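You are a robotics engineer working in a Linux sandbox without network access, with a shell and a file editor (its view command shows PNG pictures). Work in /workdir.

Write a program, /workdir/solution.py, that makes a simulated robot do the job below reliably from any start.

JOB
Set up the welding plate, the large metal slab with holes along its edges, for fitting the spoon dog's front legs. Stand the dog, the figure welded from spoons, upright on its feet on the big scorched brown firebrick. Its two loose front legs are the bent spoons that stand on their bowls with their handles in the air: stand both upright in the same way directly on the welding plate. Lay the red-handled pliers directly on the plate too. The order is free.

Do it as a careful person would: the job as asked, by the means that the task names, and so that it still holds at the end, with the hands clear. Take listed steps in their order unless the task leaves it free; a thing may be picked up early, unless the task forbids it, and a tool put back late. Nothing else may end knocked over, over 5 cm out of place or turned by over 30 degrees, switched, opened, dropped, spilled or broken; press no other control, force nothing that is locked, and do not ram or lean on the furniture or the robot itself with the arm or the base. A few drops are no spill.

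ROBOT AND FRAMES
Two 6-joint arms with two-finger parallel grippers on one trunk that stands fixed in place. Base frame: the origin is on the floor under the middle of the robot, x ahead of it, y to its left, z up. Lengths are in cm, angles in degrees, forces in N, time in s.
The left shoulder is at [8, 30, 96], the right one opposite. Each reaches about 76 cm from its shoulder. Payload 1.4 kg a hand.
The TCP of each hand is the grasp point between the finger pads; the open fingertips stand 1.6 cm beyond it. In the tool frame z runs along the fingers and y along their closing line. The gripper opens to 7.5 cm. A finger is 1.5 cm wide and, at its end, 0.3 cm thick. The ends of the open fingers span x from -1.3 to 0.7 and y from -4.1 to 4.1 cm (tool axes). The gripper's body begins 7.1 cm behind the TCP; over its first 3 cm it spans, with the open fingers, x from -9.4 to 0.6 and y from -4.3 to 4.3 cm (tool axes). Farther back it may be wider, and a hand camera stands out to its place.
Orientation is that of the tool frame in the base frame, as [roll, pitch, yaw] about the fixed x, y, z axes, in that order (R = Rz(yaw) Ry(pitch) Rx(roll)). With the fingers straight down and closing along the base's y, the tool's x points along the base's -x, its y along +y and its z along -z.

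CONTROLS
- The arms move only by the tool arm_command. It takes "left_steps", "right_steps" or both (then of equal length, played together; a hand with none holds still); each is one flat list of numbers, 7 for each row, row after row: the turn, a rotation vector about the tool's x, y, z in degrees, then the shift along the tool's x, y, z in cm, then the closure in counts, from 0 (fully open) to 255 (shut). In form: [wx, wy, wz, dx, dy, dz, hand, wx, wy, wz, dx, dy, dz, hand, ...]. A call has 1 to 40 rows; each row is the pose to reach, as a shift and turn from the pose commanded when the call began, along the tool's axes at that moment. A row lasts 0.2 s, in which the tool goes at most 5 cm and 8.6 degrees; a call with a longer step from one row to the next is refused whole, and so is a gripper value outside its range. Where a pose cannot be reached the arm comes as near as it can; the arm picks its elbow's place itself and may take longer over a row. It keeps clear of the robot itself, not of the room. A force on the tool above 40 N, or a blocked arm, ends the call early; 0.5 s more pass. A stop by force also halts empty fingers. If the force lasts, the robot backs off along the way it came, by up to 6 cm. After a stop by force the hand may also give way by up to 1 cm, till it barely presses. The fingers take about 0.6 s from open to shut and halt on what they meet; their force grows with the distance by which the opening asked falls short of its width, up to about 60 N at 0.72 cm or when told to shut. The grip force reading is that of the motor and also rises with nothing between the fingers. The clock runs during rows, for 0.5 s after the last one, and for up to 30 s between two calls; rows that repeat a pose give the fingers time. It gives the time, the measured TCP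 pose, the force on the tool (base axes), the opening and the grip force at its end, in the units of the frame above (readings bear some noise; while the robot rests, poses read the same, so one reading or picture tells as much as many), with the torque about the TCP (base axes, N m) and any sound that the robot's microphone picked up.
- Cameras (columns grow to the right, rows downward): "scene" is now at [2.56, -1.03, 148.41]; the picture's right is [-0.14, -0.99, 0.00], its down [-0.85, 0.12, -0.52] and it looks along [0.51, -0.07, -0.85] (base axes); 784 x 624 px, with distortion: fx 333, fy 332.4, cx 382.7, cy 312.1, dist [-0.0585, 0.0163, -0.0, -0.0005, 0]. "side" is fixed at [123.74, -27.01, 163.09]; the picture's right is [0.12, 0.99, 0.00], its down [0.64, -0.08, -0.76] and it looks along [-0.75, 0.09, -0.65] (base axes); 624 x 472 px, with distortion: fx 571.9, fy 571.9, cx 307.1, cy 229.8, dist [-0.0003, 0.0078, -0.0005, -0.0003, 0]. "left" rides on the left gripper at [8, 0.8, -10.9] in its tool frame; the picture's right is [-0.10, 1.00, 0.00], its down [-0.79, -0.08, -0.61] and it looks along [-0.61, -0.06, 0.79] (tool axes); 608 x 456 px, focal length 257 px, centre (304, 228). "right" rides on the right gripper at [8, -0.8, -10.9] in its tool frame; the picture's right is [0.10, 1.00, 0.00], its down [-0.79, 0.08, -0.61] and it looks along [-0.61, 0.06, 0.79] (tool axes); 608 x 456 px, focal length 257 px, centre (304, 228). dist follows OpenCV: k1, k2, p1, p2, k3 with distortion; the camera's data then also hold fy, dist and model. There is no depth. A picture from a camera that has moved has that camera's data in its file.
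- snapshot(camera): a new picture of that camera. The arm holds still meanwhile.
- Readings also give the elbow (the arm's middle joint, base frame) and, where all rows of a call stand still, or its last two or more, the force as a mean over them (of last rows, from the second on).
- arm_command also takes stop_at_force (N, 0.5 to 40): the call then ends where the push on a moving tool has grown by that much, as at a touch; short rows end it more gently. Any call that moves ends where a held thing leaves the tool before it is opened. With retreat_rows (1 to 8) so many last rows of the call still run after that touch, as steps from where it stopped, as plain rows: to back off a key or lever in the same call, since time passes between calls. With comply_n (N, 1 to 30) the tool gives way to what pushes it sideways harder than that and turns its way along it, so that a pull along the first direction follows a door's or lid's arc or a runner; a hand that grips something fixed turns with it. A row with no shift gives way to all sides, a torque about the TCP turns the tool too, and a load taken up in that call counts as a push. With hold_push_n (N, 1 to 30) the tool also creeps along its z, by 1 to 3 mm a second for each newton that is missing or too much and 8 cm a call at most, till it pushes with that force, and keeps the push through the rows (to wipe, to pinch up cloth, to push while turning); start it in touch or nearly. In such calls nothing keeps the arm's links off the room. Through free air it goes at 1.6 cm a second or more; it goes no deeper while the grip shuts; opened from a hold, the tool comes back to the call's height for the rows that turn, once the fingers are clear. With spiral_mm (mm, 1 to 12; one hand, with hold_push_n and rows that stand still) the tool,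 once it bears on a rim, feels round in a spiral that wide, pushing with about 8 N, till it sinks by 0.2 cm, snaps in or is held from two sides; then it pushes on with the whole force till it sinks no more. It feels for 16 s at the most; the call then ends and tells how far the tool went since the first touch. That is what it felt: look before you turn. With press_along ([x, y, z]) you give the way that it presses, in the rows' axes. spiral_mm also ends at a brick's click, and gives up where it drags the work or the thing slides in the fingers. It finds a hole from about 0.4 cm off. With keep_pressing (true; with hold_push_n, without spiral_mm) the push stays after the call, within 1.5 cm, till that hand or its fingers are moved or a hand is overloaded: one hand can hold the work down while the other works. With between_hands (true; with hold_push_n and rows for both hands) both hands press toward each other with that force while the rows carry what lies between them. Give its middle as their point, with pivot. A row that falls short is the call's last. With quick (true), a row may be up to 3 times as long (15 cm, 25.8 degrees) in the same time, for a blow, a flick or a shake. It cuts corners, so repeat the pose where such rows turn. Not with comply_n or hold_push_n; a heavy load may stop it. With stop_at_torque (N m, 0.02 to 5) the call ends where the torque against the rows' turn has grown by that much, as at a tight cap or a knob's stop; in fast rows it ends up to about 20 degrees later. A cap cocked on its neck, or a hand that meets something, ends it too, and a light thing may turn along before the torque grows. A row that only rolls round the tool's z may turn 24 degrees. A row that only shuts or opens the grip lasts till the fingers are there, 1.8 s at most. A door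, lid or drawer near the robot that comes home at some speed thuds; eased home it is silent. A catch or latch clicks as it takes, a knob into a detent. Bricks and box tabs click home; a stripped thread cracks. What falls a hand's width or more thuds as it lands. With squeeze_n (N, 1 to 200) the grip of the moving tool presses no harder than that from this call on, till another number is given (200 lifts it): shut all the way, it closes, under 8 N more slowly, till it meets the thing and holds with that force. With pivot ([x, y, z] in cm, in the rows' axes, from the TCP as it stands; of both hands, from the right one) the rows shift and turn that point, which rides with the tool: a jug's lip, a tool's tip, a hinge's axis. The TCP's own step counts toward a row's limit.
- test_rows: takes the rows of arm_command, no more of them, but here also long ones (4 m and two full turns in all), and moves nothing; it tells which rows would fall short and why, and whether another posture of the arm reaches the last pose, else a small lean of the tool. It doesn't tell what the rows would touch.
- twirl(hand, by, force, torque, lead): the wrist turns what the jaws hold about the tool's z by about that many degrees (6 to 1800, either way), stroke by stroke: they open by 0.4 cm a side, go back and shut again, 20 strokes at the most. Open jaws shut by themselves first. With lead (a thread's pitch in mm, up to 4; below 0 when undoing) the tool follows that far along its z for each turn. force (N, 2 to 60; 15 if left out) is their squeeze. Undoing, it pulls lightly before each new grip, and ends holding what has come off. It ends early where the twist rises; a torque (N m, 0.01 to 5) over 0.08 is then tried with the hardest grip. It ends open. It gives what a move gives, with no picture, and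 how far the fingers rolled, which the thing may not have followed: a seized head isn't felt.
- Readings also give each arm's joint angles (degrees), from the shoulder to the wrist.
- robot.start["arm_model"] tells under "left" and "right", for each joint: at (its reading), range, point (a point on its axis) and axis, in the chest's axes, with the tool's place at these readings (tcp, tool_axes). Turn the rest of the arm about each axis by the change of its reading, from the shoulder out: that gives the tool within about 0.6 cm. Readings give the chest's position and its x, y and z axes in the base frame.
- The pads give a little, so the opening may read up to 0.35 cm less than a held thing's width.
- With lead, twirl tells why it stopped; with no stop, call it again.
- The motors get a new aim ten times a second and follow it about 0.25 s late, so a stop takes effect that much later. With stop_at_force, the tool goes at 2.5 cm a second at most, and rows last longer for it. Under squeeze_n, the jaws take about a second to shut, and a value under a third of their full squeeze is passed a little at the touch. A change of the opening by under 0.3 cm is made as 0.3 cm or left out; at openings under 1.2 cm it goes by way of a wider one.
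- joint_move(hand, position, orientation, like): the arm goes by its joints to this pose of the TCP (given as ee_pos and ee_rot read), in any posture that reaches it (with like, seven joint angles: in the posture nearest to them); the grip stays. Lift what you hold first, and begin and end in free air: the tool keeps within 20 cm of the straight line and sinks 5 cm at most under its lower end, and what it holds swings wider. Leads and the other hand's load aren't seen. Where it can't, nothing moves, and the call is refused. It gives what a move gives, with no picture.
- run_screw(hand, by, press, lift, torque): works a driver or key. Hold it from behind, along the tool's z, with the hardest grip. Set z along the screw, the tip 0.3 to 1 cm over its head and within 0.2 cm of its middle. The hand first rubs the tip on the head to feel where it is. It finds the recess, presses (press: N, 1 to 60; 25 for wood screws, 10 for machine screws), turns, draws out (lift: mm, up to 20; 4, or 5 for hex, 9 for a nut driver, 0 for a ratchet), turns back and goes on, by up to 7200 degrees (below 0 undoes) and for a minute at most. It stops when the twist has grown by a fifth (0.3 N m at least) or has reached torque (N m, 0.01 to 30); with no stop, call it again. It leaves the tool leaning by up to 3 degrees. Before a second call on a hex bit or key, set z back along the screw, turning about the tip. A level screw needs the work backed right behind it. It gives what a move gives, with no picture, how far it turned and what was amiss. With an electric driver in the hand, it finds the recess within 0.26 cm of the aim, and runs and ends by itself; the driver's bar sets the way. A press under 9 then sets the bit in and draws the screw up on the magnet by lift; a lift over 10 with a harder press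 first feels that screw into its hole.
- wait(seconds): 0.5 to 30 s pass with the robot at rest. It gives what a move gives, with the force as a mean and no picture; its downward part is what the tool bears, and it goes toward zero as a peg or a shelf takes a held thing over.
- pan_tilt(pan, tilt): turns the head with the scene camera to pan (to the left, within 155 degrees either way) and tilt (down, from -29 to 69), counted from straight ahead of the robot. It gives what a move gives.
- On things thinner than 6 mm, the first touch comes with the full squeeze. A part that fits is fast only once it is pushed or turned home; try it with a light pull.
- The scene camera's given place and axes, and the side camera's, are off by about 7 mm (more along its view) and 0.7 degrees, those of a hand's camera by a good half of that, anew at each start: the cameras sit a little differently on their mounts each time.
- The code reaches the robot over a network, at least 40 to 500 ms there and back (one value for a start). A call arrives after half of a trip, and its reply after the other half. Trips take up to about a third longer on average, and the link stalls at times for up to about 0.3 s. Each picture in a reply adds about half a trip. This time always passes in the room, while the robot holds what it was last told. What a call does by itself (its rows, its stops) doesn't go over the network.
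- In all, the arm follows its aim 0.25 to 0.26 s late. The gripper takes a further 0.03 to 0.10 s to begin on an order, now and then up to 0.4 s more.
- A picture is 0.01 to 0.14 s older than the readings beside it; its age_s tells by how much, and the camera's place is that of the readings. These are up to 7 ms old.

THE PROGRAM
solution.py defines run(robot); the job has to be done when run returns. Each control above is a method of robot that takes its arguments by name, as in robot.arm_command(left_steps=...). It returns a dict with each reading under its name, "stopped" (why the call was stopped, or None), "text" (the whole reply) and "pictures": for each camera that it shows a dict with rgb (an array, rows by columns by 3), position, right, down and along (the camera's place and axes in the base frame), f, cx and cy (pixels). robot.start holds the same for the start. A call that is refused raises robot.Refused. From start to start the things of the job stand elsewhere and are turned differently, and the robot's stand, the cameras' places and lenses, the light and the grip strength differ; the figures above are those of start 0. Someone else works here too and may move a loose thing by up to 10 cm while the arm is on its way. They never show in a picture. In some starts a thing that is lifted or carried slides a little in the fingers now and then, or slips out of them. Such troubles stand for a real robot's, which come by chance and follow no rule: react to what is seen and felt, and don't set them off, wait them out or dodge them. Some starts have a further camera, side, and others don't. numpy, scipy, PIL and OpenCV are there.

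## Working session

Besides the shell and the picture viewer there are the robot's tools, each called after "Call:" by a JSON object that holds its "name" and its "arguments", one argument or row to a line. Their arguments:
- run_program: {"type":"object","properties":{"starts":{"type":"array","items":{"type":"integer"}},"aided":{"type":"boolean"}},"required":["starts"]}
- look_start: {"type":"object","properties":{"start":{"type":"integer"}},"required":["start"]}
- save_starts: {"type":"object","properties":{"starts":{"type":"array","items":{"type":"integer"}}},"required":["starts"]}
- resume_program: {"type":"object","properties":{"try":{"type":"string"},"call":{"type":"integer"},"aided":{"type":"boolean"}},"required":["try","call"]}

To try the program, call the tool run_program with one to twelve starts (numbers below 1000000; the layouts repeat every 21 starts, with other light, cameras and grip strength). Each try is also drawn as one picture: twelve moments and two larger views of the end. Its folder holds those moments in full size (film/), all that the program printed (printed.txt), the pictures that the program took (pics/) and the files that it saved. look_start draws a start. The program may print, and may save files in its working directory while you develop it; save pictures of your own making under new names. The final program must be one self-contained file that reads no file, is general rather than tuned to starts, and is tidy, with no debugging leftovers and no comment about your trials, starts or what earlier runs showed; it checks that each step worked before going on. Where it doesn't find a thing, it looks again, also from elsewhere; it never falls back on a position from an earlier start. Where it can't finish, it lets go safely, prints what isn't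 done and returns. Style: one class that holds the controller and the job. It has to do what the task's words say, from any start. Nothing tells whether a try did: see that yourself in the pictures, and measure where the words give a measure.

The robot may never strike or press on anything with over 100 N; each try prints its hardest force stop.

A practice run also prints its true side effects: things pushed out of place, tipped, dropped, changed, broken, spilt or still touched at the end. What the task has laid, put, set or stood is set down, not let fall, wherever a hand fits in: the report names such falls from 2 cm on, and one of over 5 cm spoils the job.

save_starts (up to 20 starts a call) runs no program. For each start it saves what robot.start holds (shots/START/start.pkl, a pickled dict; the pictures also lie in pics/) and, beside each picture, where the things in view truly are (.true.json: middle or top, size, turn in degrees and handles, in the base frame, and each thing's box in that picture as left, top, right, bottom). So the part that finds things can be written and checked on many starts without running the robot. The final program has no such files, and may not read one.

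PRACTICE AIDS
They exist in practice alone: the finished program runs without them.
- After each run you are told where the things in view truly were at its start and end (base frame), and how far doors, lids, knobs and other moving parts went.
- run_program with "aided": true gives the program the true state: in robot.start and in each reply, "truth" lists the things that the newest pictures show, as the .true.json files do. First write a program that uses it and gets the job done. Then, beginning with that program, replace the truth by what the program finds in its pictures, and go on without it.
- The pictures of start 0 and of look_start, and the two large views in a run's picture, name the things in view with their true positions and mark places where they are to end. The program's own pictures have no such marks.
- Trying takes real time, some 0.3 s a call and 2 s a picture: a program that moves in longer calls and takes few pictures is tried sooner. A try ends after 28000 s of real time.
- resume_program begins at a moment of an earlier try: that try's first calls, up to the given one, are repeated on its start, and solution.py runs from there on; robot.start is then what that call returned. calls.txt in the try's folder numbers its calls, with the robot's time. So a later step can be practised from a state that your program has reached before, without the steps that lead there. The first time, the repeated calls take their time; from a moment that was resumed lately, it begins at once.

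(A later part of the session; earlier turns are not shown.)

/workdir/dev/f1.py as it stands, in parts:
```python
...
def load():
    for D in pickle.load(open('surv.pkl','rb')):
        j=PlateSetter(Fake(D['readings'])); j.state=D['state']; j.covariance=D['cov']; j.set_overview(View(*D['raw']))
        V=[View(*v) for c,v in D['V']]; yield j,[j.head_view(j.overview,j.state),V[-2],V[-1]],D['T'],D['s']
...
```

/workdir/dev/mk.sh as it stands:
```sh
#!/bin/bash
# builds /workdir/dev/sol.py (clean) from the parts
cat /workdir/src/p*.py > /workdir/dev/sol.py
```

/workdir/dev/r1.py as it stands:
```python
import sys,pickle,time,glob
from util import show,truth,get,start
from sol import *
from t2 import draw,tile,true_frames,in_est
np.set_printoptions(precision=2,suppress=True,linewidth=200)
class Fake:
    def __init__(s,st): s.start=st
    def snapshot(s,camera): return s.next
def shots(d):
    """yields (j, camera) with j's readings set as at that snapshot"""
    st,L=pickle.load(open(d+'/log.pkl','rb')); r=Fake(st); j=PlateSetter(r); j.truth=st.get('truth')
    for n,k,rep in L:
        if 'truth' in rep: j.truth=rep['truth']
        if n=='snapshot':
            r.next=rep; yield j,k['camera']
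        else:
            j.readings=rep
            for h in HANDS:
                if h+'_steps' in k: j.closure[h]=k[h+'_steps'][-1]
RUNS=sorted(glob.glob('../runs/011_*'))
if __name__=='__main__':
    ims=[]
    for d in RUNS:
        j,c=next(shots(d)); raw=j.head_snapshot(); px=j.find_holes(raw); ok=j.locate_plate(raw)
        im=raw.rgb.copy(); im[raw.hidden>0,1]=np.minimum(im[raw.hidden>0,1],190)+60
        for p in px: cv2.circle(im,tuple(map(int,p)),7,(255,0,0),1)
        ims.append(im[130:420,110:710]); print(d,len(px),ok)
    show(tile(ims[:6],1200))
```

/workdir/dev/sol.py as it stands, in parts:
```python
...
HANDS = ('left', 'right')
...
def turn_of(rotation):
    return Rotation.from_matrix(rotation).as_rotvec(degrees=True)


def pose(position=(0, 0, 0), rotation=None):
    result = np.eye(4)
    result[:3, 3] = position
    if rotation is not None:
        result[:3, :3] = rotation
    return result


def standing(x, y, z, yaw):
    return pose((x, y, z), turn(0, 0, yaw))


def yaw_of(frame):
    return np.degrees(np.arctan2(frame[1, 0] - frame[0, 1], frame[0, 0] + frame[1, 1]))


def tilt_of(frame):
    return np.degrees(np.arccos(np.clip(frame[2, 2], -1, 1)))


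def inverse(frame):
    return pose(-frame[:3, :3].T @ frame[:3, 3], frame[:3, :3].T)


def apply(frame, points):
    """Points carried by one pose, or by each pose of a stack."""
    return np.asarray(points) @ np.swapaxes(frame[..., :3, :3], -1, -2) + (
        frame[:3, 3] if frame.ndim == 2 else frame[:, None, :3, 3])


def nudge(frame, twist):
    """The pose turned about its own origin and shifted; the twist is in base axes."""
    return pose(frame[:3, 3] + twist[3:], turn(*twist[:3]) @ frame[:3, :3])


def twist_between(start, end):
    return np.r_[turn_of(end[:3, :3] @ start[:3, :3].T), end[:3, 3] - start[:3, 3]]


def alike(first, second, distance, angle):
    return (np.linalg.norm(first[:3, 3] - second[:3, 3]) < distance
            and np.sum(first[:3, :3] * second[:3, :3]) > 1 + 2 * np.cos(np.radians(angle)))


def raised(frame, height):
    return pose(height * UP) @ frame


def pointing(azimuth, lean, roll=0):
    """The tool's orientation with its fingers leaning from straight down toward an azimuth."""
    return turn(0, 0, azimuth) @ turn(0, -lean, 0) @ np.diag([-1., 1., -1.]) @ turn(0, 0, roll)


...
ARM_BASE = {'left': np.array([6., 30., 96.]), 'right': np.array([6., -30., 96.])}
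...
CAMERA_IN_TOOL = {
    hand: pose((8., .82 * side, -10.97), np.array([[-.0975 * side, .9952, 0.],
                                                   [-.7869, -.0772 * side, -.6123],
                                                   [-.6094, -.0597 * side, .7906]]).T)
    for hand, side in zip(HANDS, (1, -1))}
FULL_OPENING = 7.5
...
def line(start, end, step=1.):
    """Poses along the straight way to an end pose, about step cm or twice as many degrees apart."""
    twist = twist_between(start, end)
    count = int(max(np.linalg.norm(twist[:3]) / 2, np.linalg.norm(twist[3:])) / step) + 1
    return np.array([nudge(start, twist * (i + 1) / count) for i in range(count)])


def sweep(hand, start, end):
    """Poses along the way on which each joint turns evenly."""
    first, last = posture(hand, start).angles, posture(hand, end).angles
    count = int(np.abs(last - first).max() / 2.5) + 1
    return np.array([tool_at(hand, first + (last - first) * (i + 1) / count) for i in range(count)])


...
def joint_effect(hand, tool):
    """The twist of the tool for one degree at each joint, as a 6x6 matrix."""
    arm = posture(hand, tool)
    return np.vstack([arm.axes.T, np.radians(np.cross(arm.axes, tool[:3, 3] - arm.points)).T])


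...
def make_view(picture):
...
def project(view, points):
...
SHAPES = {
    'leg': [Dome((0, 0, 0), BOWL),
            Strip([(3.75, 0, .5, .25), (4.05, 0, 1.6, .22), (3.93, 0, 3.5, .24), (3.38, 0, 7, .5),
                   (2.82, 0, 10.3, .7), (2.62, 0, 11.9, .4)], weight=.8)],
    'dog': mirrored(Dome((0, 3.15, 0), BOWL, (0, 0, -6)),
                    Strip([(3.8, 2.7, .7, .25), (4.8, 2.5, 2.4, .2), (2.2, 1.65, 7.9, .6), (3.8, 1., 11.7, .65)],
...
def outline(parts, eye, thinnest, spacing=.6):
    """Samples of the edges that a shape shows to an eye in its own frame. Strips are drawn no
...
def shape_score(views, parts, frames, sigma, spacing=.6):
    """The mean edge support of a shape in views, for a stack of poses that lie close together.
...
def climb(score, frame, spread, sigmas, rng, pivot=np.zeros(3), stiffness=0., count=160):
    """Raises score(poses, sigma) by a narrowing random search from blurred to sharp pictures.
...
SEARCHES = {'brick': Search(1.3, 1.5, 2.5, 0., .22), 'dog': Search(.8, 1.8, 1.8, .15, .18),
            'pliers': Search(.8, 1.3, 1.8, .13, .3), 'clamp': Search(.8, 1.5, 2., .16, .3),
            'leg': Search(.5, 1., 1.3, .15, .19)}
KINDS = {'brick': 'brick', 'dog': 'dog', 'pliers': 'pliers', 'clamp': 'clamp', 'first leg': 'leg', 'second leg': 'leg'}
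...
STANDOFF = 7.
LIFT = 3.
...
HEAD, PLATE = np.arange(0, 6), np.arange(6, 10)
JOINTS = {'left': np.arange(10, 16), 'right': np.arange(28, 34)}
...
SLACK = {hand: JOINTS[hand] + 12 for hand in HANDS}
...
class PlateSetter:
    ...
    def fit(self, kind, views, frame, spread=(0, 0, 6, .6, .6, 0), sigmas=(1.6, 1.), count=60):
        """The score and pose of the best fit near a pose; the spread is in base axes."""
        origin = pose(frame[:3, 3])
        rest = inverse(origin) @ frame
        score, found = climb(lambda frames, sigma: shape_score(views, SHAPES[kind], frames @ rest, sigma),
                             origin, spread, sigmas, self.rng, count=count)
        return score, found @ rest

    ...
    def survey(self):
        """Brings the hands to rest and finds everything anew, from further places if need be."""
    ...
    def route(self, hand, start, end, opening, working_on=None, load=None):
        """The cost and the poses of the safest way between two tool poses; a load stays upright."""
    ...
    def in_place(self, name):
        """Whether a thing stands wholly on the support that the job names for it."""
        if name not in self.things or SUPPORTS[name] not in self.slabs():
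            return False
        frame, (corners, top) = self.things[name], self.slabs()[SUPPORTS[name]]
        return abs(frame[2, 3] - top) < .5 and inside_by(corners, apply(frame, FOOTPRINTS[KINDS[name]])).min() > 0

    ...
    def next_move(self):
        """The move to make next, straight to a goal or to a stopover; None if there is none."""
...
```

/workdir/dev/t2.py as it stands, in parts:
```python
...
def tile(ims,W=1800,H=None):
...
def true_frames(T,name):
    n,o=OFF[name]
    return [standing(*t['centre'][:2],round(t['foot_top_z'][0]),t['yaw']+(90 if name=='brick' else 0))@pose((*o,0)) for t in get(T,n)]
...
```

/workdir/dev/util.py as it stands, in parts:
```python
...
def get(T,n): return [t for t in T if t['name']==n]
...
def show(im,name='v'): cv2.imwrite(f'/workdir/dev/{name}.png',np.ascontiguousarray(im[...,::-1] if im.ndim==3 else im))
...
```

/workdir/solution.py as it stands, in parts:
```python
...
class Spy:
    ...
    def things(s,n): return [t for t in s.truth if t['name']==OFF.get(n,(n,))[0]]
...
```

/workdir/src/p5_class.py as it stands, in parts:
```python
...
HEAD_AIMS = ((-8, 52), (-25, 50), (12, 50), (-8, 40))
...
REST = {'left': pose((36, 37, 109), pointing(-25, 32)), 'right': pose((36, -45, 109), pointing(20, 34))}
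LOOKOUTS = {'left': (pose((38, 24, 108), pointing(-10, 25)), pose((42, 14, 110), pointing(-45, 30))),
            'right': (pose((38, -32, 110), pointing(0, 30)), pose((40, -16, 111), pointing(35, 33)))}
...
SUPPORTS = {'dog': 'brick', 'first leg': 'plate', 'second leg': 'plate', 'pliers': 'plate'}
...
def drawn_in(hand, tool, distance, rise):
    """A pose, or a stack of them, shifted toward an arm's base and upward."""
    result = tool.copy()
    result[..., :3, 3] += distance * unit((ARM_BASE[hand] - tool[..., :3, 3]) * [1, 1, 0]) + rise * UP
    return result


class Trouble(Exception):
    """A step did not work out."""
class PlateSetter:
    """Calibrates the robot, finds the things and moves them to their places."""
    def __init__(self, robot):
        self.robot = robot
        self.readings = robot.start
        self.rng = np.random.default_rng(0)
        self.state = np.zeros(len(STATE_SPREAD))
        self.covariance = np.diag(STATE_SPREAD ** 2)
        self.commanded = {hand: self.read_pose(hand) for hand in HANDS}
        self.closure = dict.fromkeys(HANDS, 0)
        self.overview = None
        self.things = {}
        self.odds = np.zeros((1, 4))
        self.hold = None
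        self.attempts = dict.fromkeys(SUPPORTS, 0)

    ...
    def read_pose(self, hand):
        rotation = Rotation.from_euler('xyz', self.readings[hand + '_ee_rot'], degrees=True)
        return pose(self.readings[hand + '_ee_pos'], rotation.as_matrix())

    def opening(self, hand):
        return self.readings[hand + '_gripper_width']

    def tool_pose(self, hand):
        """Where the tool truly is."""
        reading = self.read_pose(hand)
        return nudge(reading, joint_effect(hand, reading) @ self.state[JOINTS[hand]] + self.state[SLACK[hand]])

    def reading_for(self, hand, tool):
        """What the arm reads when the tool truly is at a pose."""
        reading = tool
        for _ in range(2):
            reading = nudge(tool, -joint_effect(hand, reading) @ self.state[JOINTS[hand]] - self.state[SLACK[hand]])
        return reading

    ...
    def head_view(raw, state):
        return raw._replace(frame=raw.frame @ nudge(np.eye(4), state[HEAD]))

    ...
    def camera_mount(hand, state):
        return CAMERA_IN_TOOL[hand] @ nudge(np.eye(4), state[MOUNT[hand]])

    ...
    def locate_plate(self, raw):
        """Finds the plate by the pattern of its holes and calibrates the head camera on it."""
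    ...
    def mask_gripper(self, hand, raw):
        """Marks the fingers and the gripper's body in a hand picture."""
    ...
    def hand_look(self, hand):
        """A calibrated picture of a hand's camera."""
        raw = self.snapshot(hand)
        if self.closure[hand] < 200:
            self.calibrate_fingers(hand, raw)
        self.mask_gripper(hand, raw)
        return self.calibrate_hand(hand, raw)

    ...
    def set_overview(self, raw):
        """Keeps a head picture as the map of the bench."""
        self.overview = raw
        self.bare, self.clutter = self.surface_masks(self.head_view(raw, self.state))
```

```bash
cd /workdir; cat > src/p8_motion.py <<'E'
    # ------------------------------------------------------------ moving

    def command(self, hand, poses, openings=None):
        """Plays commanded poses as rows, one each; the fingers may change their opening row by row."""
        closures = [self.closure[hand]] * len(poses) if openings is None else [
            round(255 * (1 - opening / FULL_OPENING)) for opening in openings]
        for first in range(0, len(poses), 40):
            rows = []
            for target, closure in zip(poses[first:first + 40], closures[first:]):
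                step = inverse(self.commanded[hand]) @ target
                rows += [float(value) for value in (*turn_of(step[:3, :3]), *step[:3, 3], closure)]
            self.readings = self.robot.arm_command(**{hand + '_steps': rows})
            self.commanded[hand], self.closure[hand] = target, closure
            if self.readings['stopped'] or 'out of reach' in self.readings['text']:
                self.commanded[hand] = self.read_pose(hand)
                raise Trouble(f"the {hand} arm stopped: {self.readings['stopped'] or 'out of reach'}")

    def follow(self, hand, path, speed):
        """Moves the tool through true poses at up to speed cm a row, starting and ending gently."""
        knots = [self.commanded[hand]] + [self.reading_for(hand, tool) for tool in path]
        twists = np.array([twist_between(a, b) for a, b in zip(knots, knots[1:])])
        run = np.r_[0, np.cumsum(np.maximum(np.linalg.norm(twists[:, :3], axis=1) / 2,
                                            np.linalg.norm(twists[:, 3:], axis=1)) + 1e-6)]
        count = int(run[-1] / speed) + 3
        pace = np.minimum(np.minimum(np.arange(1, count + 1), np.arange(count, 0, -1)) * .35, 1)
        places = np.interp(np.cumsum(pace) / pace.sum() * run[-1], run, np.arange(len(knots)))
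        starts = np.minimum(places.astype(int), len(twists) - 1)
        self.command(hand, [nudge(knots[i], twists[i] * (place - i)) for i, place in zip(starts, places)])

    def go_straight(self, hand, tool, speed=1.5):
        self.follow(hand, line(self.tool_pose(hand), tool), speed)

    def travel(self, hand, tool):
        """Takes an empty hand to a pose on the safest way."""
        if not alike(self.tool_pose(hand), tool, 1.5, 4):
            self.follow(hand, self.route(hand, self.tool_pose(hand), tool, self.opening(hand))[1], 3.5)

    def settle(self, hand, tool):
        """Makes up for what the soft joints fall short of a pose."""
        for _ in range(2):
            miss = twist_between(self.tool_pose(hand), tool)
            if np.linalg.norm(miss[3:]) < .15 or np.linalg.norm(miss[3:]) > 2.5:
                break
            self.command(hand, [nudge(self.commanded[hand], .8 * miss)] * 2)

    def set_opening(self, hand, *openings):
        self.command(hand, [self.commanded[hand]] * (len(openings) + 2), openings + openings[-1:] * 2)

    def touch_down(self, hand, tool):
        """Lowers the hand from just above a pose until it sinks no further, and takes the push off."""
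        self.go_straight(hand, raised(tool, .9), 1.)
        self.settle(hand, raised(tool, .9))
        heights = [self.tool_pose(hand)[2, 3]]
        while len(heights) < 4 or heights[-4] - heights[-1] > .35:
            if heights[-1] < tool[2, 3] - 2.5:
                raise Trouble('there is no ground where it was expected')
            self.command(hand, [raised(self.commanded[hand], -.4)])
            heights.append(self.tool_pose(hand)[2, 3])
        self.note('down', np.array(heights) - tool[2, 3])
        self.command(hand, [raised(self.commanded[hand], self.read_pose(hand)[2, 3] - self.commanded[hand][2, 3])] * 2)

E
cat > src/p9_job.py <<'E'
    # ------------------------------------------------------------ handling

    def close_views(self, hand):
        """What the head and a working hand see."""
        view = self.hand_look(hand)[0]
        return [self.head_view(self.head_snapshot(), self.state), view]

    def approach(self, move):
        """Brings the open hand in front of a thing, and finds the thing exactly from there."""
        name, hand, grasp = move.name, move.hand, move.grasp
        self.set_opening(hand, grasp.opening)
        self.travel(hand, self.things[name] @ grasp.frame @ pose((0, 0, -STANDOFF)))
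        score, frame = self.fit(KINDS[name], [self.hand_look(hand)[0]], self.things[name],
                                (0, 0, 3, .5, .5, 0), (3, 2, 1.2, .8), 160)
        self.note('near', name, score, frame)
        if score < SEARCHES[KINDS[name]].score or not alike(frame, self.things[name], 1.5, 15):
            raise Trouble(f'the {name} is no longer where it was')
        self.things[name] = frame

    def grip(self, move):
        name, hand, grasp = move.name, move.hand, move.grasp
        tool = self.things[name] @ grasp.frame
        if name == 'pliers':
            self.touch_down(hand, tool)
        else:
            self.go_straight(hand, tool)
            self.settle(hand, tool)
        self.set_opening(hand, 0)
        self.hold = move
        self.load = inverse(self.tool_pose(hand)) @ self.things[name]
        self.note('gripped', name, self.opening(hand), self.things[name])
        if not grasp.widths[0] <= self.opening(hand) <= grasp.widths[1]:
            raise Trouble(f'the fingers have not shut on the {name} properly')

    def check_load(self):
        """Measures how the held thing sits in the fingers."""
        name, hand = self.hold.name, self.hold.hand
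        views = self.close_views(hand)
        tool = self.tool_pose(hand)
        score, found = climb(lambda frames, sigma: shape_score(views, SHAPES[KINDS[name]], frames @ self.load, sigma),
                             tool, (1.5, 4, 1.5, .4, .15, .4), (3, 2, 1.2, .8), self.rng, stiffness=.003)
        self.note('load', name, score, found @ self.load, twist_between(np.eye(4), inverse(tool) @ found))
        if score < SEARCHES[KINDS[name]].score:
            raise Trouble(f'the {name} is not in the hand')
        self.load = inverse(tool) @ found @ self.load

    def carry(self, goal):
        """Takes the held thing to just above a pose."""
        name, hand = self.hold.name, self.hold.hand
        end = drawn_in(hand, goal @ inverse(self.load), 1, LIFT)
        cost, path = self.route(hand, self.tool_pose(hand), end, self.opening(hand), name, self.load)
        self.note('carry', cost)
        self.follow(hand, path, 2.)
        self.settle(hand, end)

    def set_down(self, goal):
        """Stands the held thing at a pose, lets go of it and draws the hand back."""
        name, hand, grasp = self.hold.name, self.hold.hand, self.hold.grasp
        self.touch_down(hand, goal @ inverse(self.load))
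        self.things[name] = goal
        self.note('landed', name, self.tool_pose(hand) @ self.load)
        if name == 'dog':
            self.set_opening(hand, .7)
            self.command(hand, [pose(.5 * goal[:3, 0]) @ self.commanded[hand]] * 2)
        self.set_opening(hand, *np.arange(max(self.opening(hand), .7) + .5, grasp.opening, .35), grasp.opening)
        self.hold = None
        self.note('released', name)
        self.go_straight(hand, self.tool_pose(hand) @ pose((0, 0, -STANDOFF)))

    def make(self, move):
        hand = move.hand
        self.approach(move)
        self.grip(move)
        self.go_straight(hand, drawn_in(hand, self.tool_pose(hand), 1, LIFT + .5), 1.)
        self.check_load()
        self.carry(move.goal)
        self.check_load()
        self.set_down(move.goal)

    # ------------------------------------------------------------ the job

    def start_up(self):
        """Lifts the hands out of the head's view and calibrates the cameras and the arms."""
        for hand in HANDS:
            start = self.tool_pose(hand)
            back = pose((-6, 0, 6)) @ start
            high = pose((27, 1.2 * ARM_BASE[hand][1], 105), pointing(0, 25))
            self.follow(hand, np.concatenate([line(start, back), sweep(hand, back, high), sweep(hand, high, REST[hand])]), 3.5)
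        for pan, tilt in HEAD_AIMS:
            self.readings = self.robot.pan_tilt(pan=pan, tilt=tilt)
            picture = self.head_snapshot()
            if self.locate_plate(picture):
                break
        else:
            raise Trouble('the welding plate was not found')
        self.set_overview(picture)
        for hand in HANDS:
            for lookout in (*LOOKOUTS[hand], REST[hand]):
                self.follow(hand, sweep(hand, self.tool_pose(hand), lookout), 3.5)
                if lookout is not REST[hand]:
                    self.hand_look(hand)

    def work(self):
        self.start_up()
        while True:
            self.survey()
            move = self.next_move()
            if move is None:
                break
            self.attempts[move.name] += 1
            self.note('move', move)
            try:
                self.make(move)
            except Trouble as trouble:
                self.note('trouble', trouble)
                if self.hold:
                    return
                self.go_straight(move.hand, self.tool_pose(move.hand) @ pose((0, 0, -3)))
        for name, support in SUPPORTS.items():
            if not self.in_place(name):
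                print(f'Not done: the {name} is not in place on the {support}.')


def run(robot):
    PlateSetter(robot).work()
E
sed -i 's/^        self.hold = None$/        self.hold = self.load = None/' src/p5_class.py
cat > dev/hook2.py <<'E'


# ======== dev helpers
import pickle, time, traceback
np.set_printoptions(precision=2,suppress=True,linewidth=200)
OFF={'leg':('bent spoon leg',(-.45,0)),'dog':('spoon dog',(5,0)),'pliers':('pliers',(0,1.)),'brick':('scorched firebrick',(1.7,.7))}
class Spy:
    def __init__(s,r): s.r=r; s.start=r.start; s.Refused=r.Refused; s.log=[]; s.truth=r.start.get('truth'); s.n=0
    def __getattr__(s,n):
        def f(**k):
            rep=getattr(s.r,n)(**k); s.n+=1
            if 'truth' in rep: s.truth=rep['truth']
            q=dict(rep)
            if q.get('pictures'): q['pictures']={c:{a:b for a,b in p.items() if a!='rgb'} for c,p in q['pictures'].items()}
            s.log.append((n,k,q)); return rep
        return f
class X(PlateSetter):
    notes=[]
    def note(s,*a):
        s.notes.append((s.robot.n,time.process_time(),tuple(tuple(x._replace(grasp=tuple(x.grasp))) if isinstance(x,Move) else str(x) if isinstance(x,Exception) else x for x in a),s.state.copy(),dict(s.things),None if s.load is None else s.load.copy()))
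        if a[0]=='trouble': print(s.robot.n,a[1])
    def head_snapshot(s):
        s.note('head',s.covariance.copy()); return super().head_snapshot()
def run(robot):
    r=Spy(robot); s=X(r)
    try: s.work()
    except Exception: print(traceback.format_exc()[-600:])
    st={k:v for k,v in r.start.items() if k!='pictures'}
    pickle.dump((st,r.log,s.notes),open('log2.pkl','wb'))
E
cat > dev/mkdev.sh <<'E'
#!/bin/bash
/workdir/dev/mk.sh; cat /workdir/dev/sol.py /workdir/dev/hook2.py > /workdir/solution.py
E
chmod +x dev/mkdev.sh; dev/mkdev.sh; python3 -c "import solution"
```

```text
(no output)
```

Call:
{"name": "run_program", "arguments": {
  "starts": [0,4],
  "aided": true
}}

```text
start 0: the program ran to its end; ended at 425 s after 148 calls; force stops 0; side effects: front leg is still touched; picture: runs/012_start0/film.png
truly, at the start (base frame, cm): spoon dog middle [58.6, -27.2, 96.2], turned -152.0 degrees; scorched firebrick middle [56.9, -8.2, 88.5], turned -90.0 degrees; bent spoon leg middle [50.6, 11.9, 91.1], turned 98.0 degrees; welding plate middle [53.8, -30.3, 86.0], turned -90.0 degrees; bent spoon leg middle [46.5, 23.5, 91.1], turned -89.0 degrees; pliers middle [58.2, 18.9, 85.8], turned -90.0 degrees; teaspoon middle [46.5, 36.0, 85.4], turned -90.0 degrees; teaspoon middle [54.9, 33.5, 85.4], turned -93.0 degrees; spoon handle middle [49.1, 47.5, 85.4], turned to 0.0 degrees (shut 0.0, open 90.0); teaspoon middle [59.7, 33.0, 85.4], turned -86.0 degrees; spoon handle middle [54.2, 46.5, 85.4], turned to 0.0 degrees (shut 0.0, open 90.0); earth clamp middle [41.3, 4.6, 86.2], turned -90.0 degrees; earth clamp lever middle [41.3, 5.0, 89.8], turned to -1.0 degrees (shut 0.0, open 22.0); top bench drawer middle [58.0,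 25.2, 71.5], slid to 0.0 (shut 0.0, open 38.0); spoon handle middle [59.8, 46.5, 85.4], turned to 0.0 degrees (shut 0.0, open 90.0); steel shim middle [43.6, -6.0, 87.3], turned -98.0 degrees
truly, at the end (base frame, cm): spoon dog middle [61.0, -4.1, 99.1], turned -109.0 degrees; scorched firebrick middle [56.9, -8.2, 88.5], turned -90.0 degrees; bent spoon leg middle [50.9, 12.1, 91.1], turned 104.0 degrees; welding plate middle [53.8, -30.3, 86.0], turned -90.0 degrees; bent spoon leg middle [51.9, -24.3, 93.1], turned -120.0 degrees; pliers middle [58.2, 18.9, 85.8], turned -90.0 degrees; earth clamp lever middle [41.3, 5.0, 89.8], turned to -1.0 degrees (shut 0.0, open 22.0); earth clamp middle [41.3, 4.6, 86.2], turned -90.0 degrees; teaspoon middle [54.9, 33.5, 85.4], turned -93.0 degrees; spoon handle offcut middle [45.4, -5.5, 87.5], turned -112.0 degrees; teaspoon middle [59.7, 33.0, 85.4], turned -86.0 degrees; steel shim middle [43.6, -6.0, 87.3], turned -98.0 degrees; teaspoon middle [46.5, 36.0, 85.4], turned -90.0 degrees; broken firebrick middle [74.9, 6.5, 88.1], turned -90.0 degrees; top bench drawer middle [58.0, 25.2, 71.5], slid to 0.0 (shut 0.0, open 38.0); steel block middle [75.0, 3.3, 86.2], turned -90.0 degrees
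truly, parts that move: spoon handle turns from 0 (shut) to 90 (open) degrees: 0 at the start, 0 to 0 on the way, 0 at the end; spoon handle turns from 0 (shut) to 90 (open) degrees: 0 at the start, 0 to 0 on the way, 0 at the end; earth clamp lever turns from 0 (shut) to 22 (open) degrees: -1 at the start, -1 to -1 on the way, -1 at the end; top bench drawer slides from 0 (shut) to 380 (open) mm: 0 at the start, 0 to 0 on the way, 0 at the end; spoon handle turns from 0 (shut) to 90 (open) degrees: 0 at the start, 0 to 0 on the way, 0 at the end; torch trigger slides from 0 (shut) to 5 (open) mm: -0 at the start, -0 to -0 on the way, -0 at the end; spoon handle turns from 0 (shut) to 90 (open) degrees: 0 at the start, 0 to 0 on the way, 0 at the end
105 the second leg is no longer where it was
113 the second leg is no longer where it was
121 the second leg is no longer where it was
129 the second leg is no longer where it was
137 the second leg is no longer where it was
148 the fingers have not shut on the second leg properly

start 4: the program ran to its end; ended at 310 s after 146 calls; force stops 0; side effects: pliers is still touched; pliers/arm is still touched; picture: runs/012_start4/film.png
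truly, at the start (base frame, cm): spoon dog middle [63.6, -27.2, 96.2], turned -152.0 degrees; scorched firebrick middle [61.9, -8.2, 88.5], turned -90.0 degrees; bent spoon leg middle [55.2, 12.0, 91.1], turned 48.0 degrees; welding plate middle [58.8, -30.3, 86.0], turned -90.0 degrees; bent spoon leg middle [52.7, 23.1, 91.1], turned -101.0 degrees; pliers middle [63.2, 18.9, 85.8], turned -90.0 degrees; teaspoon middle [51.5, 36.0, 85.4], turned -90.0 degrees; teaspoon middle [59.9, 33.5, 85.4], turned -93.0 degrees; spoon handle middle [54.1, 47.5, 85.4], turned to 0.0 degrees (shut 0.0, open 90.0); teaspoon middle [64.7, 33.0, 85.4], turned -86.0 degrees; spoon handle middle [59.2, 46.5, 85.4], turned to 0.0 degrees (shut 0.0, open 90.0); earth clamp middle [46.3, 4.6, 86.2], turned -90.0 degrees; earth clamp lever middle [46.3, 5.0, 89.8], turned to -1.0 degrees (shut 0.0, open 22.0); top bench drawer middle [63.0, 25.2, 71.5], slid to 0.0 (shut 0.0, open 38.0); spoon handle middle [64.8, 46.5, 85.4], turned to 0.0 degrees (shut 0.0, open 90.0); steel shim middle [48.6, -6.0, 87.3], turned -98.0 degrees
truly, at the end (base frame, cm): spoon dog middle [67.4, -4.5, 99.1], turned -120.0 degrees; scorched firebrick middle [61.9, -8.2, 88.5], turned -90.0 degrees; bent spoon leg middle [55.0, -39.4, 93.1], turned 49.0 degrees; welding plate middle [58.8, -30.3, 86.0], turned -90.0 degrees; bent spoon leg middle [53.7, -25.0, 93.1], turned -121.0 degrees; pliers middle [62.1, 19.3, 86.8], turned -79.0 degrees; teaspoon middle [63.9, 33.1, 85.4], turned -101.0 degrees; teaspoon middle [59.9, 33.5, 85.4], turned -93.0 degrees; top bench drawer middle [63.0, 25.2, 71.5], slid to 0.0 (shut 0.0, open 38.0); teaspoon middle [51.5, 36.0, 85.4], turned -90.0 degrees; broken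 firebrick middle [79.9, 6.5, 88.1], turned -90.0 degrees; earth clamp middle [46.3, 4.6, 86.2], turned -90.0 degrees; earth clamp lever middle [46.3, 5.0, 89.8], turned to -1.0 degrees (shut 0.0, open 22.0); welding torch middle [74.0, 33.6, 86.4], turned -90.0 degrees; steel test strip middle [85.5, 20.0, 85.1], turned -78.0 degrees; steel block middle [80.0, 3.3, 86.2], turned -90.0 degrees
truly, parts that move: spoon handle turns from 0 (shut) to 90 (open) degrees: 0 at the start, 0 to 0 on the way, 0 at the end; spoon handle turns from 0 (shut) to 90 (open) degrees: 0 at the start, 0 to 0 on the way, 0 at the end; earth clamp lever turns from 0 (shut) to 22 (open) degrees: -1 at the start, -1 to -1 on the way, -1 at the end; top bench drawer slides from 0 (shut) to 380 (open) mm: 0 at the start, 0 to 0 on the way, 0 at the end; spoon handle turns from 0 (shut) to 90 (open) degrees: 0 at the start, 0 to 0 on the way, 0 at the end; torch trigger slides from 0 (shut) to 5 (open) mm: -0 at the start, -0 to -0 on the way, -0 at the end; spoon handle turns from 0 (shut) to 90 (open) degrees: 0 at the start, 0 to 0 on the way, 0 at the end
146 the pliers is not in the hand
```

```bash
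cd /workdir/dev; export OMP_NUM_THREADS=1 OPENBLAS_NUM_THREADS=1
cat > an.py <<'E'
import sys,pickle,glob,json
from r1 import *
from t2 import OFF
def loadlog(d):
    d=d if '/' in d else sorted(glob.glob('../runs/*_start'+d))[-1]
    st,L,N=pickle.load(open(d+'/log2.pkl','rb')); TR=[st.get('truth')]
    for n,k,rep in L: TR.append(rep.get('truth',TR[-1]))
    return d,st,L,N,TR
def est2true(state,TR):
    c=get(TR[0],'welding plate')[0]['centre']; x,y,z,yaw=state[PLATE]
    return standing(c[0],c[1],87,0)@inverse(standing(x,y,87+z,yaw))
def cmp(F,kind,T,E):
    """error of estimated frame against the nearest true thing: dx dy dz dyaw | est tilt/true tilt"""
    if F is None or kind not in OFF or T is None: return ''
    G=E@F; c=apply(G,np.array([-OFF[kind][1][0],-OFF[kind][1][1],{'leg':6.1,'dog':9.2,'pliers':.8,'brick':1.5}[kind]]))
    ts=get(T,OFF[kind][0])
    if not ts: return '(unseen)'
    t=min(ts,key=lambda t:np.linalg.norm(c-t['centre'])); d=c-t['centre']
    return '%.1f,%.1f,%.1f y%.0f t%.0f/%.0f'%(*d,(yaw_of(G)-t['yaw']-90*(kind=='brick')+180)%360-180,tilt_of(G),t['tilt'])
def report(d,found=False):
    d,st,L,N,TR=loadlog(d); print(d,len(L),'cpu',round(N[-1][1])); line_=''
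    for n,t,a,state,things,load in N:
        E=est2true(state,TR) if TR[0] else None; T=TR[n]; k=a[0]
        if k=='found':
            if found or a[2]<SEARCHES[KINDS[a[1]]].score+.04: line_+=' [%s %.2f %s]'%(a[1][:3],a[2],cmp(a[3],KINDS[a[1]],T,E))
        elif k=='move':
            if line_: print(line_)
            c,name,hand,g,goal=a[1]; tl=things[name]@g[0]
            line_='%d %s%s %.1f az%d l%d w%.1f (%d,%d)>(%d,%d):'%(n,name[:3],hand[0].upper(),c,np.degrees(np.arctan2(tl[1,2],tl[0,2])),180-tilt_of(tl),g[2][0],*things[name][:2,3],*goal[:2,3])
        elif k=='near': line_+=' near %.2f %s;'%(a[2],cmp(a[3],KINDS[a[1]],T,E))
        elif k=='gripped': line_+=' w%.2f %s;'%(a[2],cmp(a[3],KINDS[a[1]],T,E))
        elif k=='load': line_+=' load %.2f %s;'%(a[2],cmp(a[3],KINDS[a[1]],T,E))
        elif k=='down': line_+=' dn%d %.1f;'%(len(a[1]),a[1][-1])
        elif k=='landed': line_+=' land %s;'%cmp(a[2],KINDS[a[1]],T,E)
        elif k=='released': line_+=' rel %s;'%cmp(things[a[1]],KINDS[a[1]],T,E)
        elif k=='trouble': line_+=' !!%d %s'%(n,a[1])
        elif k not in('head','carry'): line_+=' %s;'%(a,)
    print(line_)
if __name__=='__main__':
    for d in sys.argv[1:]:
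        if d!='-f': report(d,'-f' in sys.argv)
E
python3 an.py 0 4; python3 -c "
from an import *
d,st,L,N,TR=loadlog('4'); print(get(TR[-1],'pliers'))"
```

```text
../runs/012_start0 148 cpu 193
17 dogR 1.2 az-56 l48 w0.0 (54,-30)>(59,-9): near 0.34 0.0,-0.2,0.0 y-1 t0/0; w0.14 -0.1,-0.2,0.0 y-2 t0/0; load 0.33 -0.1,-0.1,0.0 y-2 t4/5; load 0.30 -0.1,-0.2,0.2 y-0 t1/1; dn4 0.0; land 0.0,-0.3,0.1 y-0 t1/1; rel -0.3,-0.3,0.2 y-1 t0/0;
47 firL 3.0 az-3 l55 w0.0 (47,23)>(45,-19): near 0.48 -0.0,0.3,0.2 y2 t0/0; w0.14 -0.0,0.5,0.2 y0 t0/1; load 0.45 -0.1,0.2,0.1 y-1 t1/1; load 0.56 0.1,0.3,-0.0 y-1 t1/2; dn6 -0.3; land -0.0,0.2,0.0 y-1 t1/1; rel -0.1,0.3,0.3 y-2 t0/0;
75 firR 0.4 az60 l45 w0.7 (45,-19)>(53,-24): near 0.35 0.1,0.0,-0.0 y1 t0/0; w1.22 0.1,0.0,-0.0 y1 t0/0; load 0.35 0.1,0.2,-0.0 y-0 t3/1; load 0.39 0.2,0.1,-0.0 y0 t1/2; dn6 0.1; land 0.2,0.4,0.1 y1 t1/1; rel 0.8,0.1,-0.1 y0 t0/0;
102 secR 1.5 az15 l55 w0.0 (51,11)>(62,-39): near 0.17 1.6,0.6,-0.1 y-2 t0/0; !!105 the second leg is no longer where it was
110 secR 1.4 az17 l55 w0.0 (51,11)>(47,-44): near 0.17 1.1,0.4,-0.1 y6 t0/0; !!113 the second leg is no longer where it was
118 secR 1.5 az15 l55 w0.0 (51,11)>(61,-38): near 0.18 1.3,0.5,0.0 y3 t0/0; !!121 the second leg is no longer where it was [sec 0.23 0.2,0.3,0.0 y1 t0/0]
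126 secR 1.5 az15 l55 w0.0 (51,11)>(62,-39): near 0.17 0.9,0.4,0.0 y7 t0/0; !!129 the second leg is no longer where it was
134 secR 1.6 az15 l55 w0.0 (51,11)>(55,-41): near 0.16 1.2,0.5,0.0 y-0 t0/0; !!137 the second leg is no longer where it was
142 secR 1.4 az13 l55 w0.0 (51,11)>(62,-36): near 0.21 1.4,0.4,-0.0 y6 t0/0; w0.00 1.1,0.2,-0.0 y0 t0/1; !!148 the fingers have not shut on the second leg properly
../runs/012_start4 146 cpu 117
 [sec 0.23 0.2,0.2,0.0 y-0 t0/0]
17 dogR 1.5 az-58 l62 w0.0 (58,-30)>(64,-9): near 0.28 0.1,-0.2,-0.0 y-2 t0/0; w0.16 -0.1,-0.1,-0.0 y-1 t0/0; load 0.35 0.0,-0.1,0.1 y-2 t4/5; load 0.36 0.1,-0.3,0.1 y-1 t1/3; dn4 -0.1; land 0.1,-0.3,0.0 y-1 t2/1; rel -0.6,-0.5,0.2 y0 t0/0; [dog 0.21 0.2,-0.3,0.1 y-1 t0/0]
47 firL 3.0 az-19 l55 w0.0 (52,23)>(49,-17): near 0.41 0.3,0.0,-0.1 y-3 t0/0; w0.10 0.0,0.1,-0.1 y-0 t0/1; load 0.40 0.1,-0.1,0.0 y0 t1/2; load 0.48 0.2,-0.1,-0.1 y1 t1/1; dn5 -0.1; land 0.3,0.1,-0.1 y1 t0/1; rel 0.3,0.1,-0.0 y1 t0/0;
74 firR 0.3 az59 l35 w0.7 (48,-16)>(53,-24): near 0.34 0.1,-0.1,-0.0 y-1 t0/0; w1.25 0.2,-0.1,-0.0 y-0 t0/0; load 0.26 0.1,0.0,-0.3 y-1 t2/1; load 0.34 0.1,-0.1,-0.3 y0 t1/1; dn6 -0.4; land 0.1,0.1,-0.4 y0 t1/1; rel 0.0,0.1,-0.1 y1 t0/0; [dog 0.21 0.3,-0.3,0.0 y-1 t0/0]
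101 secR 2.8 az50 l54 w0.7 (54,11)>(55,-39): near 0.29 0.5,0.5,0.1 y-0 t0/0; w1.18 0.6,0.4,0.1 y-0 t0/0; load 0.29 0.5,0.6,-0.0 y1 t3/1; load 0.45 0.4,0.4,0.1 y-0 t1/3; dn6 -0.1; land 0.5,0.5,-0.0 y1 t1/1; rel 0.5,0.2,0.0 y1 t0/0; [dog 0.20 0.2,-0.3,0.1 y-0 t0/0]
131 pliL 5.9 az-57 l42 w3.8 (63,19)>(46,-18): near 0.45 0.1,0.5,-0.0 y0 t0/1; dn6 0.2; w4.67 -0.6,0.3,-0.2 y-10 t0/5; load 0.20 -0.4,-0.1,-0.2 y-11 t7/9; !!146 the pliers is not in the hand
[{'name': 'pliers', 'centre': [62.1, 19.3, 86.8], 'size': [17.3, 4.0, 1.6], 'yaw': -79.0, 'tilt': 9, 'foot_top_z': [85.7, 87.9], 'handles': [[62.1, 23.4, 86.7]]}]
```

View /workdir/runs/012_start4/film.png

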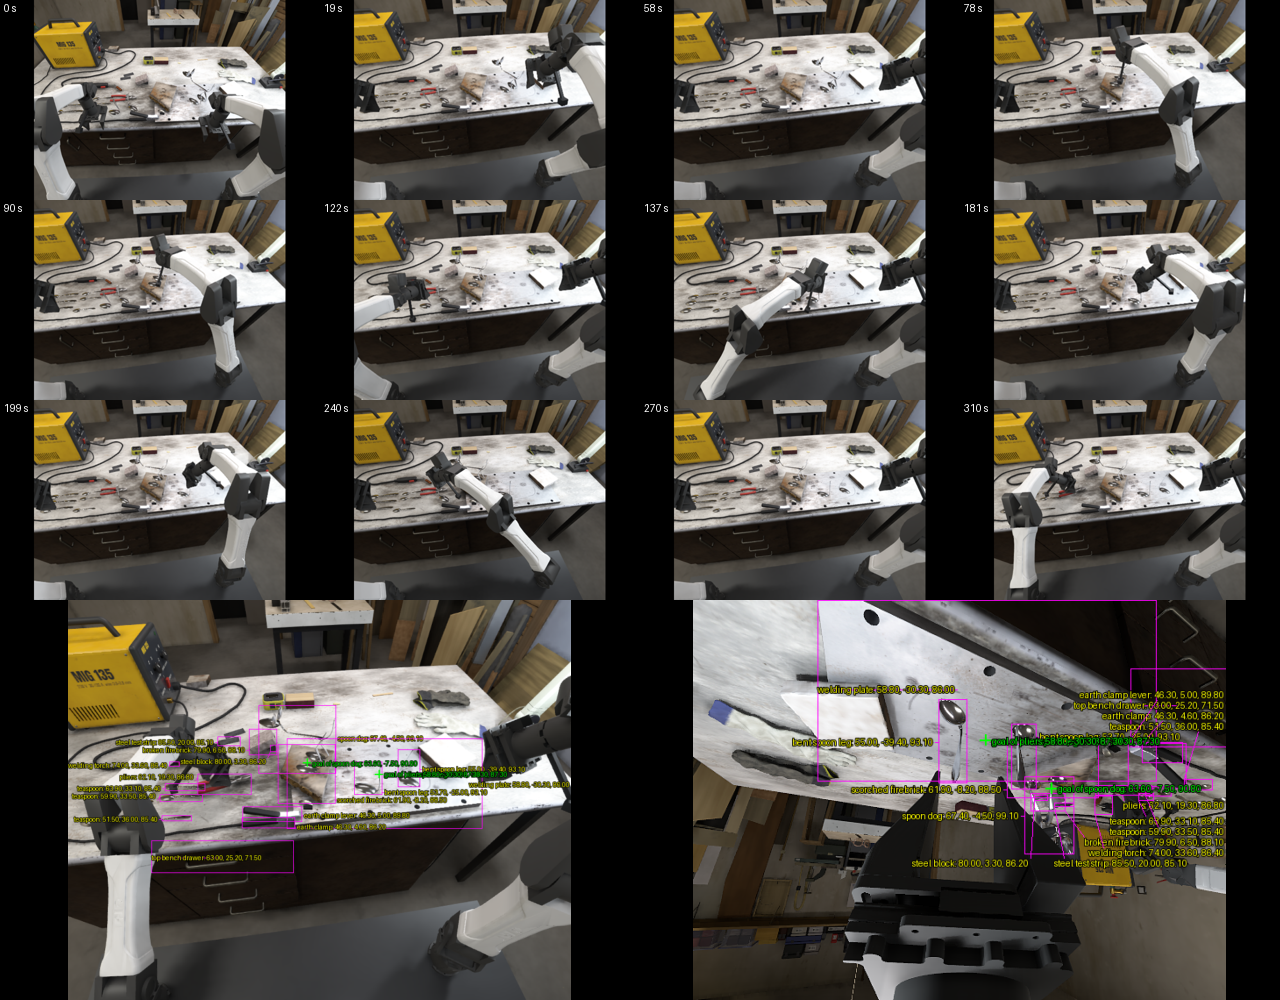

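```bash
cd /workdir/dev; export OMP_NUM_THREADS=1 OPENBLAS_NUM_THREADS=1
cat > rp.py <<'E'
from an import *
class Rep:
    def __init__(s,d):
        s.d,s.st,s.L,s.N,s.TR=loadlog(d)
    def ctl(s,n):
        """controller as it was at the first note at or after call n"""
        nt=next((x for x in s.N if x[0]>=n),s.N[-1]); j=PlateSetter(Fake(s.st)); j.state=nt[3].copy(); j.things=dict(nt[4]); j.load=nt[5]
        j.covariance=[x for x in s.N if x[2][0]=='head' and x[0]<=max(n,5)][-1][2][1].copy()
        for name,k,rep in s.L[:n]:
            if name!='snapshot': j.readings=rep
            for h in HANDS:
                if h+'_steps' in k: j.closure[h]=k[h+'_steps'][-1]
        return j
    def pic(s,n):
        name,k,rep=s.L[n-1]; c=k['camera']; p=dict(rep['pictures'][c]); p['rgb']=cv2.imread('%s/pics/%03d_%s.png'%(s.d,n+1,c))[...,::-1].copy(); return c,p
    def view(s,n,j=None):
        j=j or s.ctl(n); c,p=s.pic(n); j.robot.next={'pictures':{c:p}}
        if c=='scene': return j.head_view(j.head_snapshot(),j.state)
        raw=make_view(p); j.mask_gripper(c,raw); rd=raw.frame@inverse(CAMERA_IN_TOOL[c])
        return raw._replace(frame=nudge(rd,joint_effect(c,rd)@j.state[JOINTS[c]]+j.state[SLACK[c]])@j.camera_mount(c,j.state))
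    def snaps(s,a,b): return [n for n in range(a,b+1) if s.L[n-1][0]=='snapshot']
    def note(s,k,n): return next(x for x in s.N if x[0]>=n and x[2][0]==k)
    def true(s,n,kind,j):
        E=inverse(est2true(j.state,s.TR)); return [E@F for F in true_frames(s.TR[n],kind)]
def over(v,items,crop=None,k=2):
    im=cv2.resize(v.rgb,None,fx=k,fy=k,interpolation=cv2.INTER_CUBIC); hid=cv2.resize(v.hidden,None,fx=k,fy=k)>0; im[hid,2]=np.minimum(im[hid,2],200)+55; P=[]
    for kind,F,col in items:
        eye=apply(inverse(F),v.frame[:3,3]); e=outline(SHAPES[kind],eye,np.linalg.norm(eye)/v.focal[0],.4); px=(project(v,apply(F,e.points))+.5)*k-.5; P.append(px)
        for p in px: cv2.circle(im,(int(round(p[0])),int(round(p[1]))),1,col,-1)
    if crop:
        P=np.vstack(P); lo=np.clip(P.min(0)-crop*k,0,np.array(im.shape[1::-1])-20).astype(int); hi=np.maximum(P.max(0)+crop*k,20).astype(int); im=im[lo[1]:hi[1],lo[0]:hi[0]]
    return im
G_,R_,Y_=(0,255,0),(255,0,0),(255,255,0)
E
python3 - <<'E'
from rp import *
r=Rep('0'); j=r.ctl(105); v=r.view(105); a=r.note('near',105)[2]; ims=[over(v,[('leg',a[3],R_),('leg',j.things['second leg'],G_)],60),over(v,[('leg',a[3],R_)],None,1)]
print([shape_score([v],SHAPES['leg'],F[None],.8) for F in (a[3],j.things['second leg'])])
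r=Rep('4'); j=r.ctl(146); a=r.note('load',146)[2]
for n in r.snaps(144,146): ims.append(over(r.view(n),[('pliers',a[3],G_)],50))
show(tile(ims,1300,420))
E
```

```text
[ WARN:0@0.531] global loadsave.cpp:275 findDecoder imread_('../runs/012_start0/pics/106_right.png'): can't open/read file: check file path/integrity
Traceback (most recent call last):
  File "<stdin>", line 2, in <module>
  File "/workdir/dev/rp.py", line 17, in view
    j=j or s.ctl(n); c,p=s.pic(n); j.robot.next={'pictures':{c:p}}
                         ~~~~~^^^
  File "/workdir/dev/rp.py", line 15, in pic
    name,k,rep=s.L[n-1]; c=k['camera']; p=dict(rep['pictures'][c]); p['rgb']=cv2.imread('%s/pics/%03d_%s.png'%(s.d,n+1,c))[...,::-1].copy(); return c,p
                                                                             ~~~~~~~~~~~~~~~~~~~~~~~~~~~~~~~~~~~~~~~~~~~~~^^^^^^^^^^
TypeError: 'NoneType' object is not subscriptable
```

View /workdir/dev/v.png

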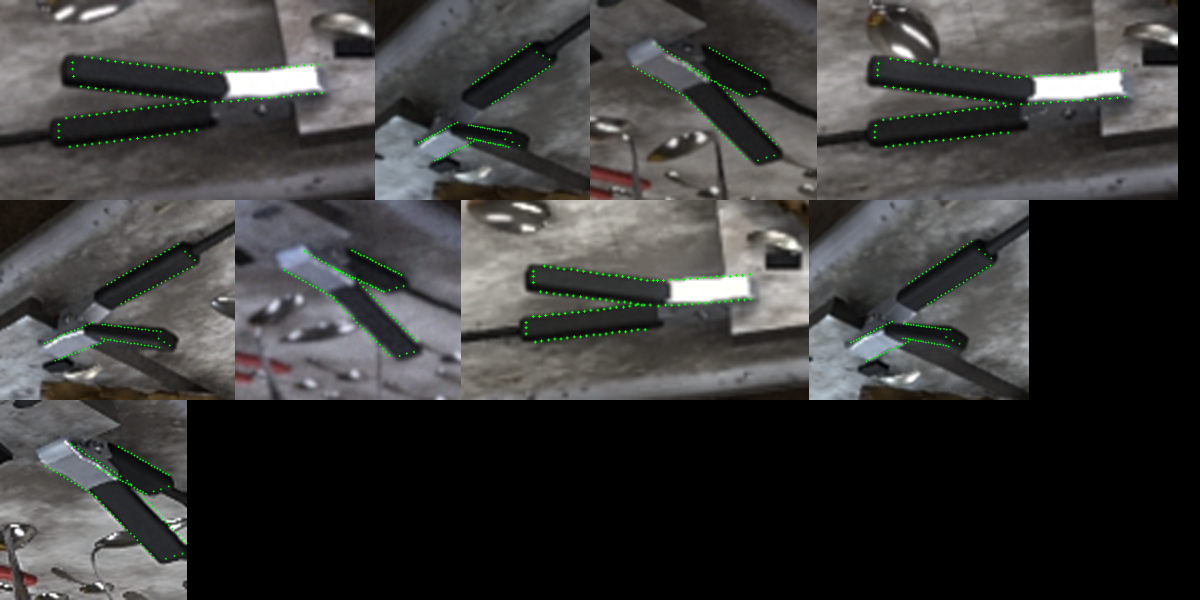

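```bash
cd /workdir/dev; ls ../runs/012_start0/pics | grep png | tr '\n' ' '; grep -n snapshot ../runs/012_start0/calls.txt | cut -d: -f1 | tr '\n' ' '; du -sh ../runs/012_start0; df -h /workdir | tail -1
```

```text
000_left.png 000_right.png 000_scene.png 000_side.png 005_scene.png 007_left.png 010_left.png 014_right.png 016_right.png 019_scene.png 020_left.png 021_right.png 025_right.png 033_right.png 034_scene.png 039_right.png 040_scene.png 056_scene.png 057_left.png 058_right.png 062_left.png 068_left.png 069_scene.png 073_left.png 074_scene.png 089_scene.png 090_left.png 091_right.png 095_right.png 101_right.png 102_scene.png 105_right.png 106_scene.png 119_scene.png 120_left.png 121_right.png 125_right.png 129_scene.png 130_left.png 131_right.png 135_right.png 139_scene.png 140_left.png 141_right.png 145_right.png 148_scene.png 149_left.png 150_right.png 154_right.png 157_scene.png 158_left.png 159_right.png 163_right.png 166_scene.png 167_left.png 168_right.png 172_right.png 4 6 8 11 13 15 16 17 20 26 27 31 32 45 46 47 50 55 56 59 60 73 74 75 78 83 84 87 88 100 101 102 105 108 109 110 113 116 117 118 121 124 125 126 129 132 133 134 137 140 141 142 145 33M	../runs/012_start0
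/dev/vda        252G  2.5G   79G   3% /
```

```bash
cd /workdir/dev; export OMP_NUM_THREADS=1 OPENBLAS_NUM_THREADS=1
python3 - <<'E'
s=open('rp.py').read()
s=s.replace("cv2.imread('%s/pics/%03d_%s.png'%(s.d,n+1,c))","cv2.imread([f for f in sorted(glob.glob(s.d+'/pics/*.png')) if '/000_' not in f][s.snaps(1,n).index(n)])")
open('rp.py','w').write(s)
E
python3 - <<'E'
from rp import *
r=Rep('0'); j=r.ctl(105); v=r.view(105); a=r.note('near',105)[2]; ims=[over(v,[('leg',a[3],R_),('leg',j.things['second leg'],G_)],60),over(v,[('leg',a[3],R_)],None,1)]
print([shape_score([v],SHAPES['leg'],F[None],.8) for F in (a[3],j.things['second leg'])])
r=Rep('4'); j=r.ctl(146); a=r.note('load',146)[2]
for n in r.snaps(144,146): ims.append(over(r.view(n),[('pliers',a[3],G_)],50))
show(tile(ims,1300,420))
E
```

```text
[array([0.17]), array([0.11])]
```

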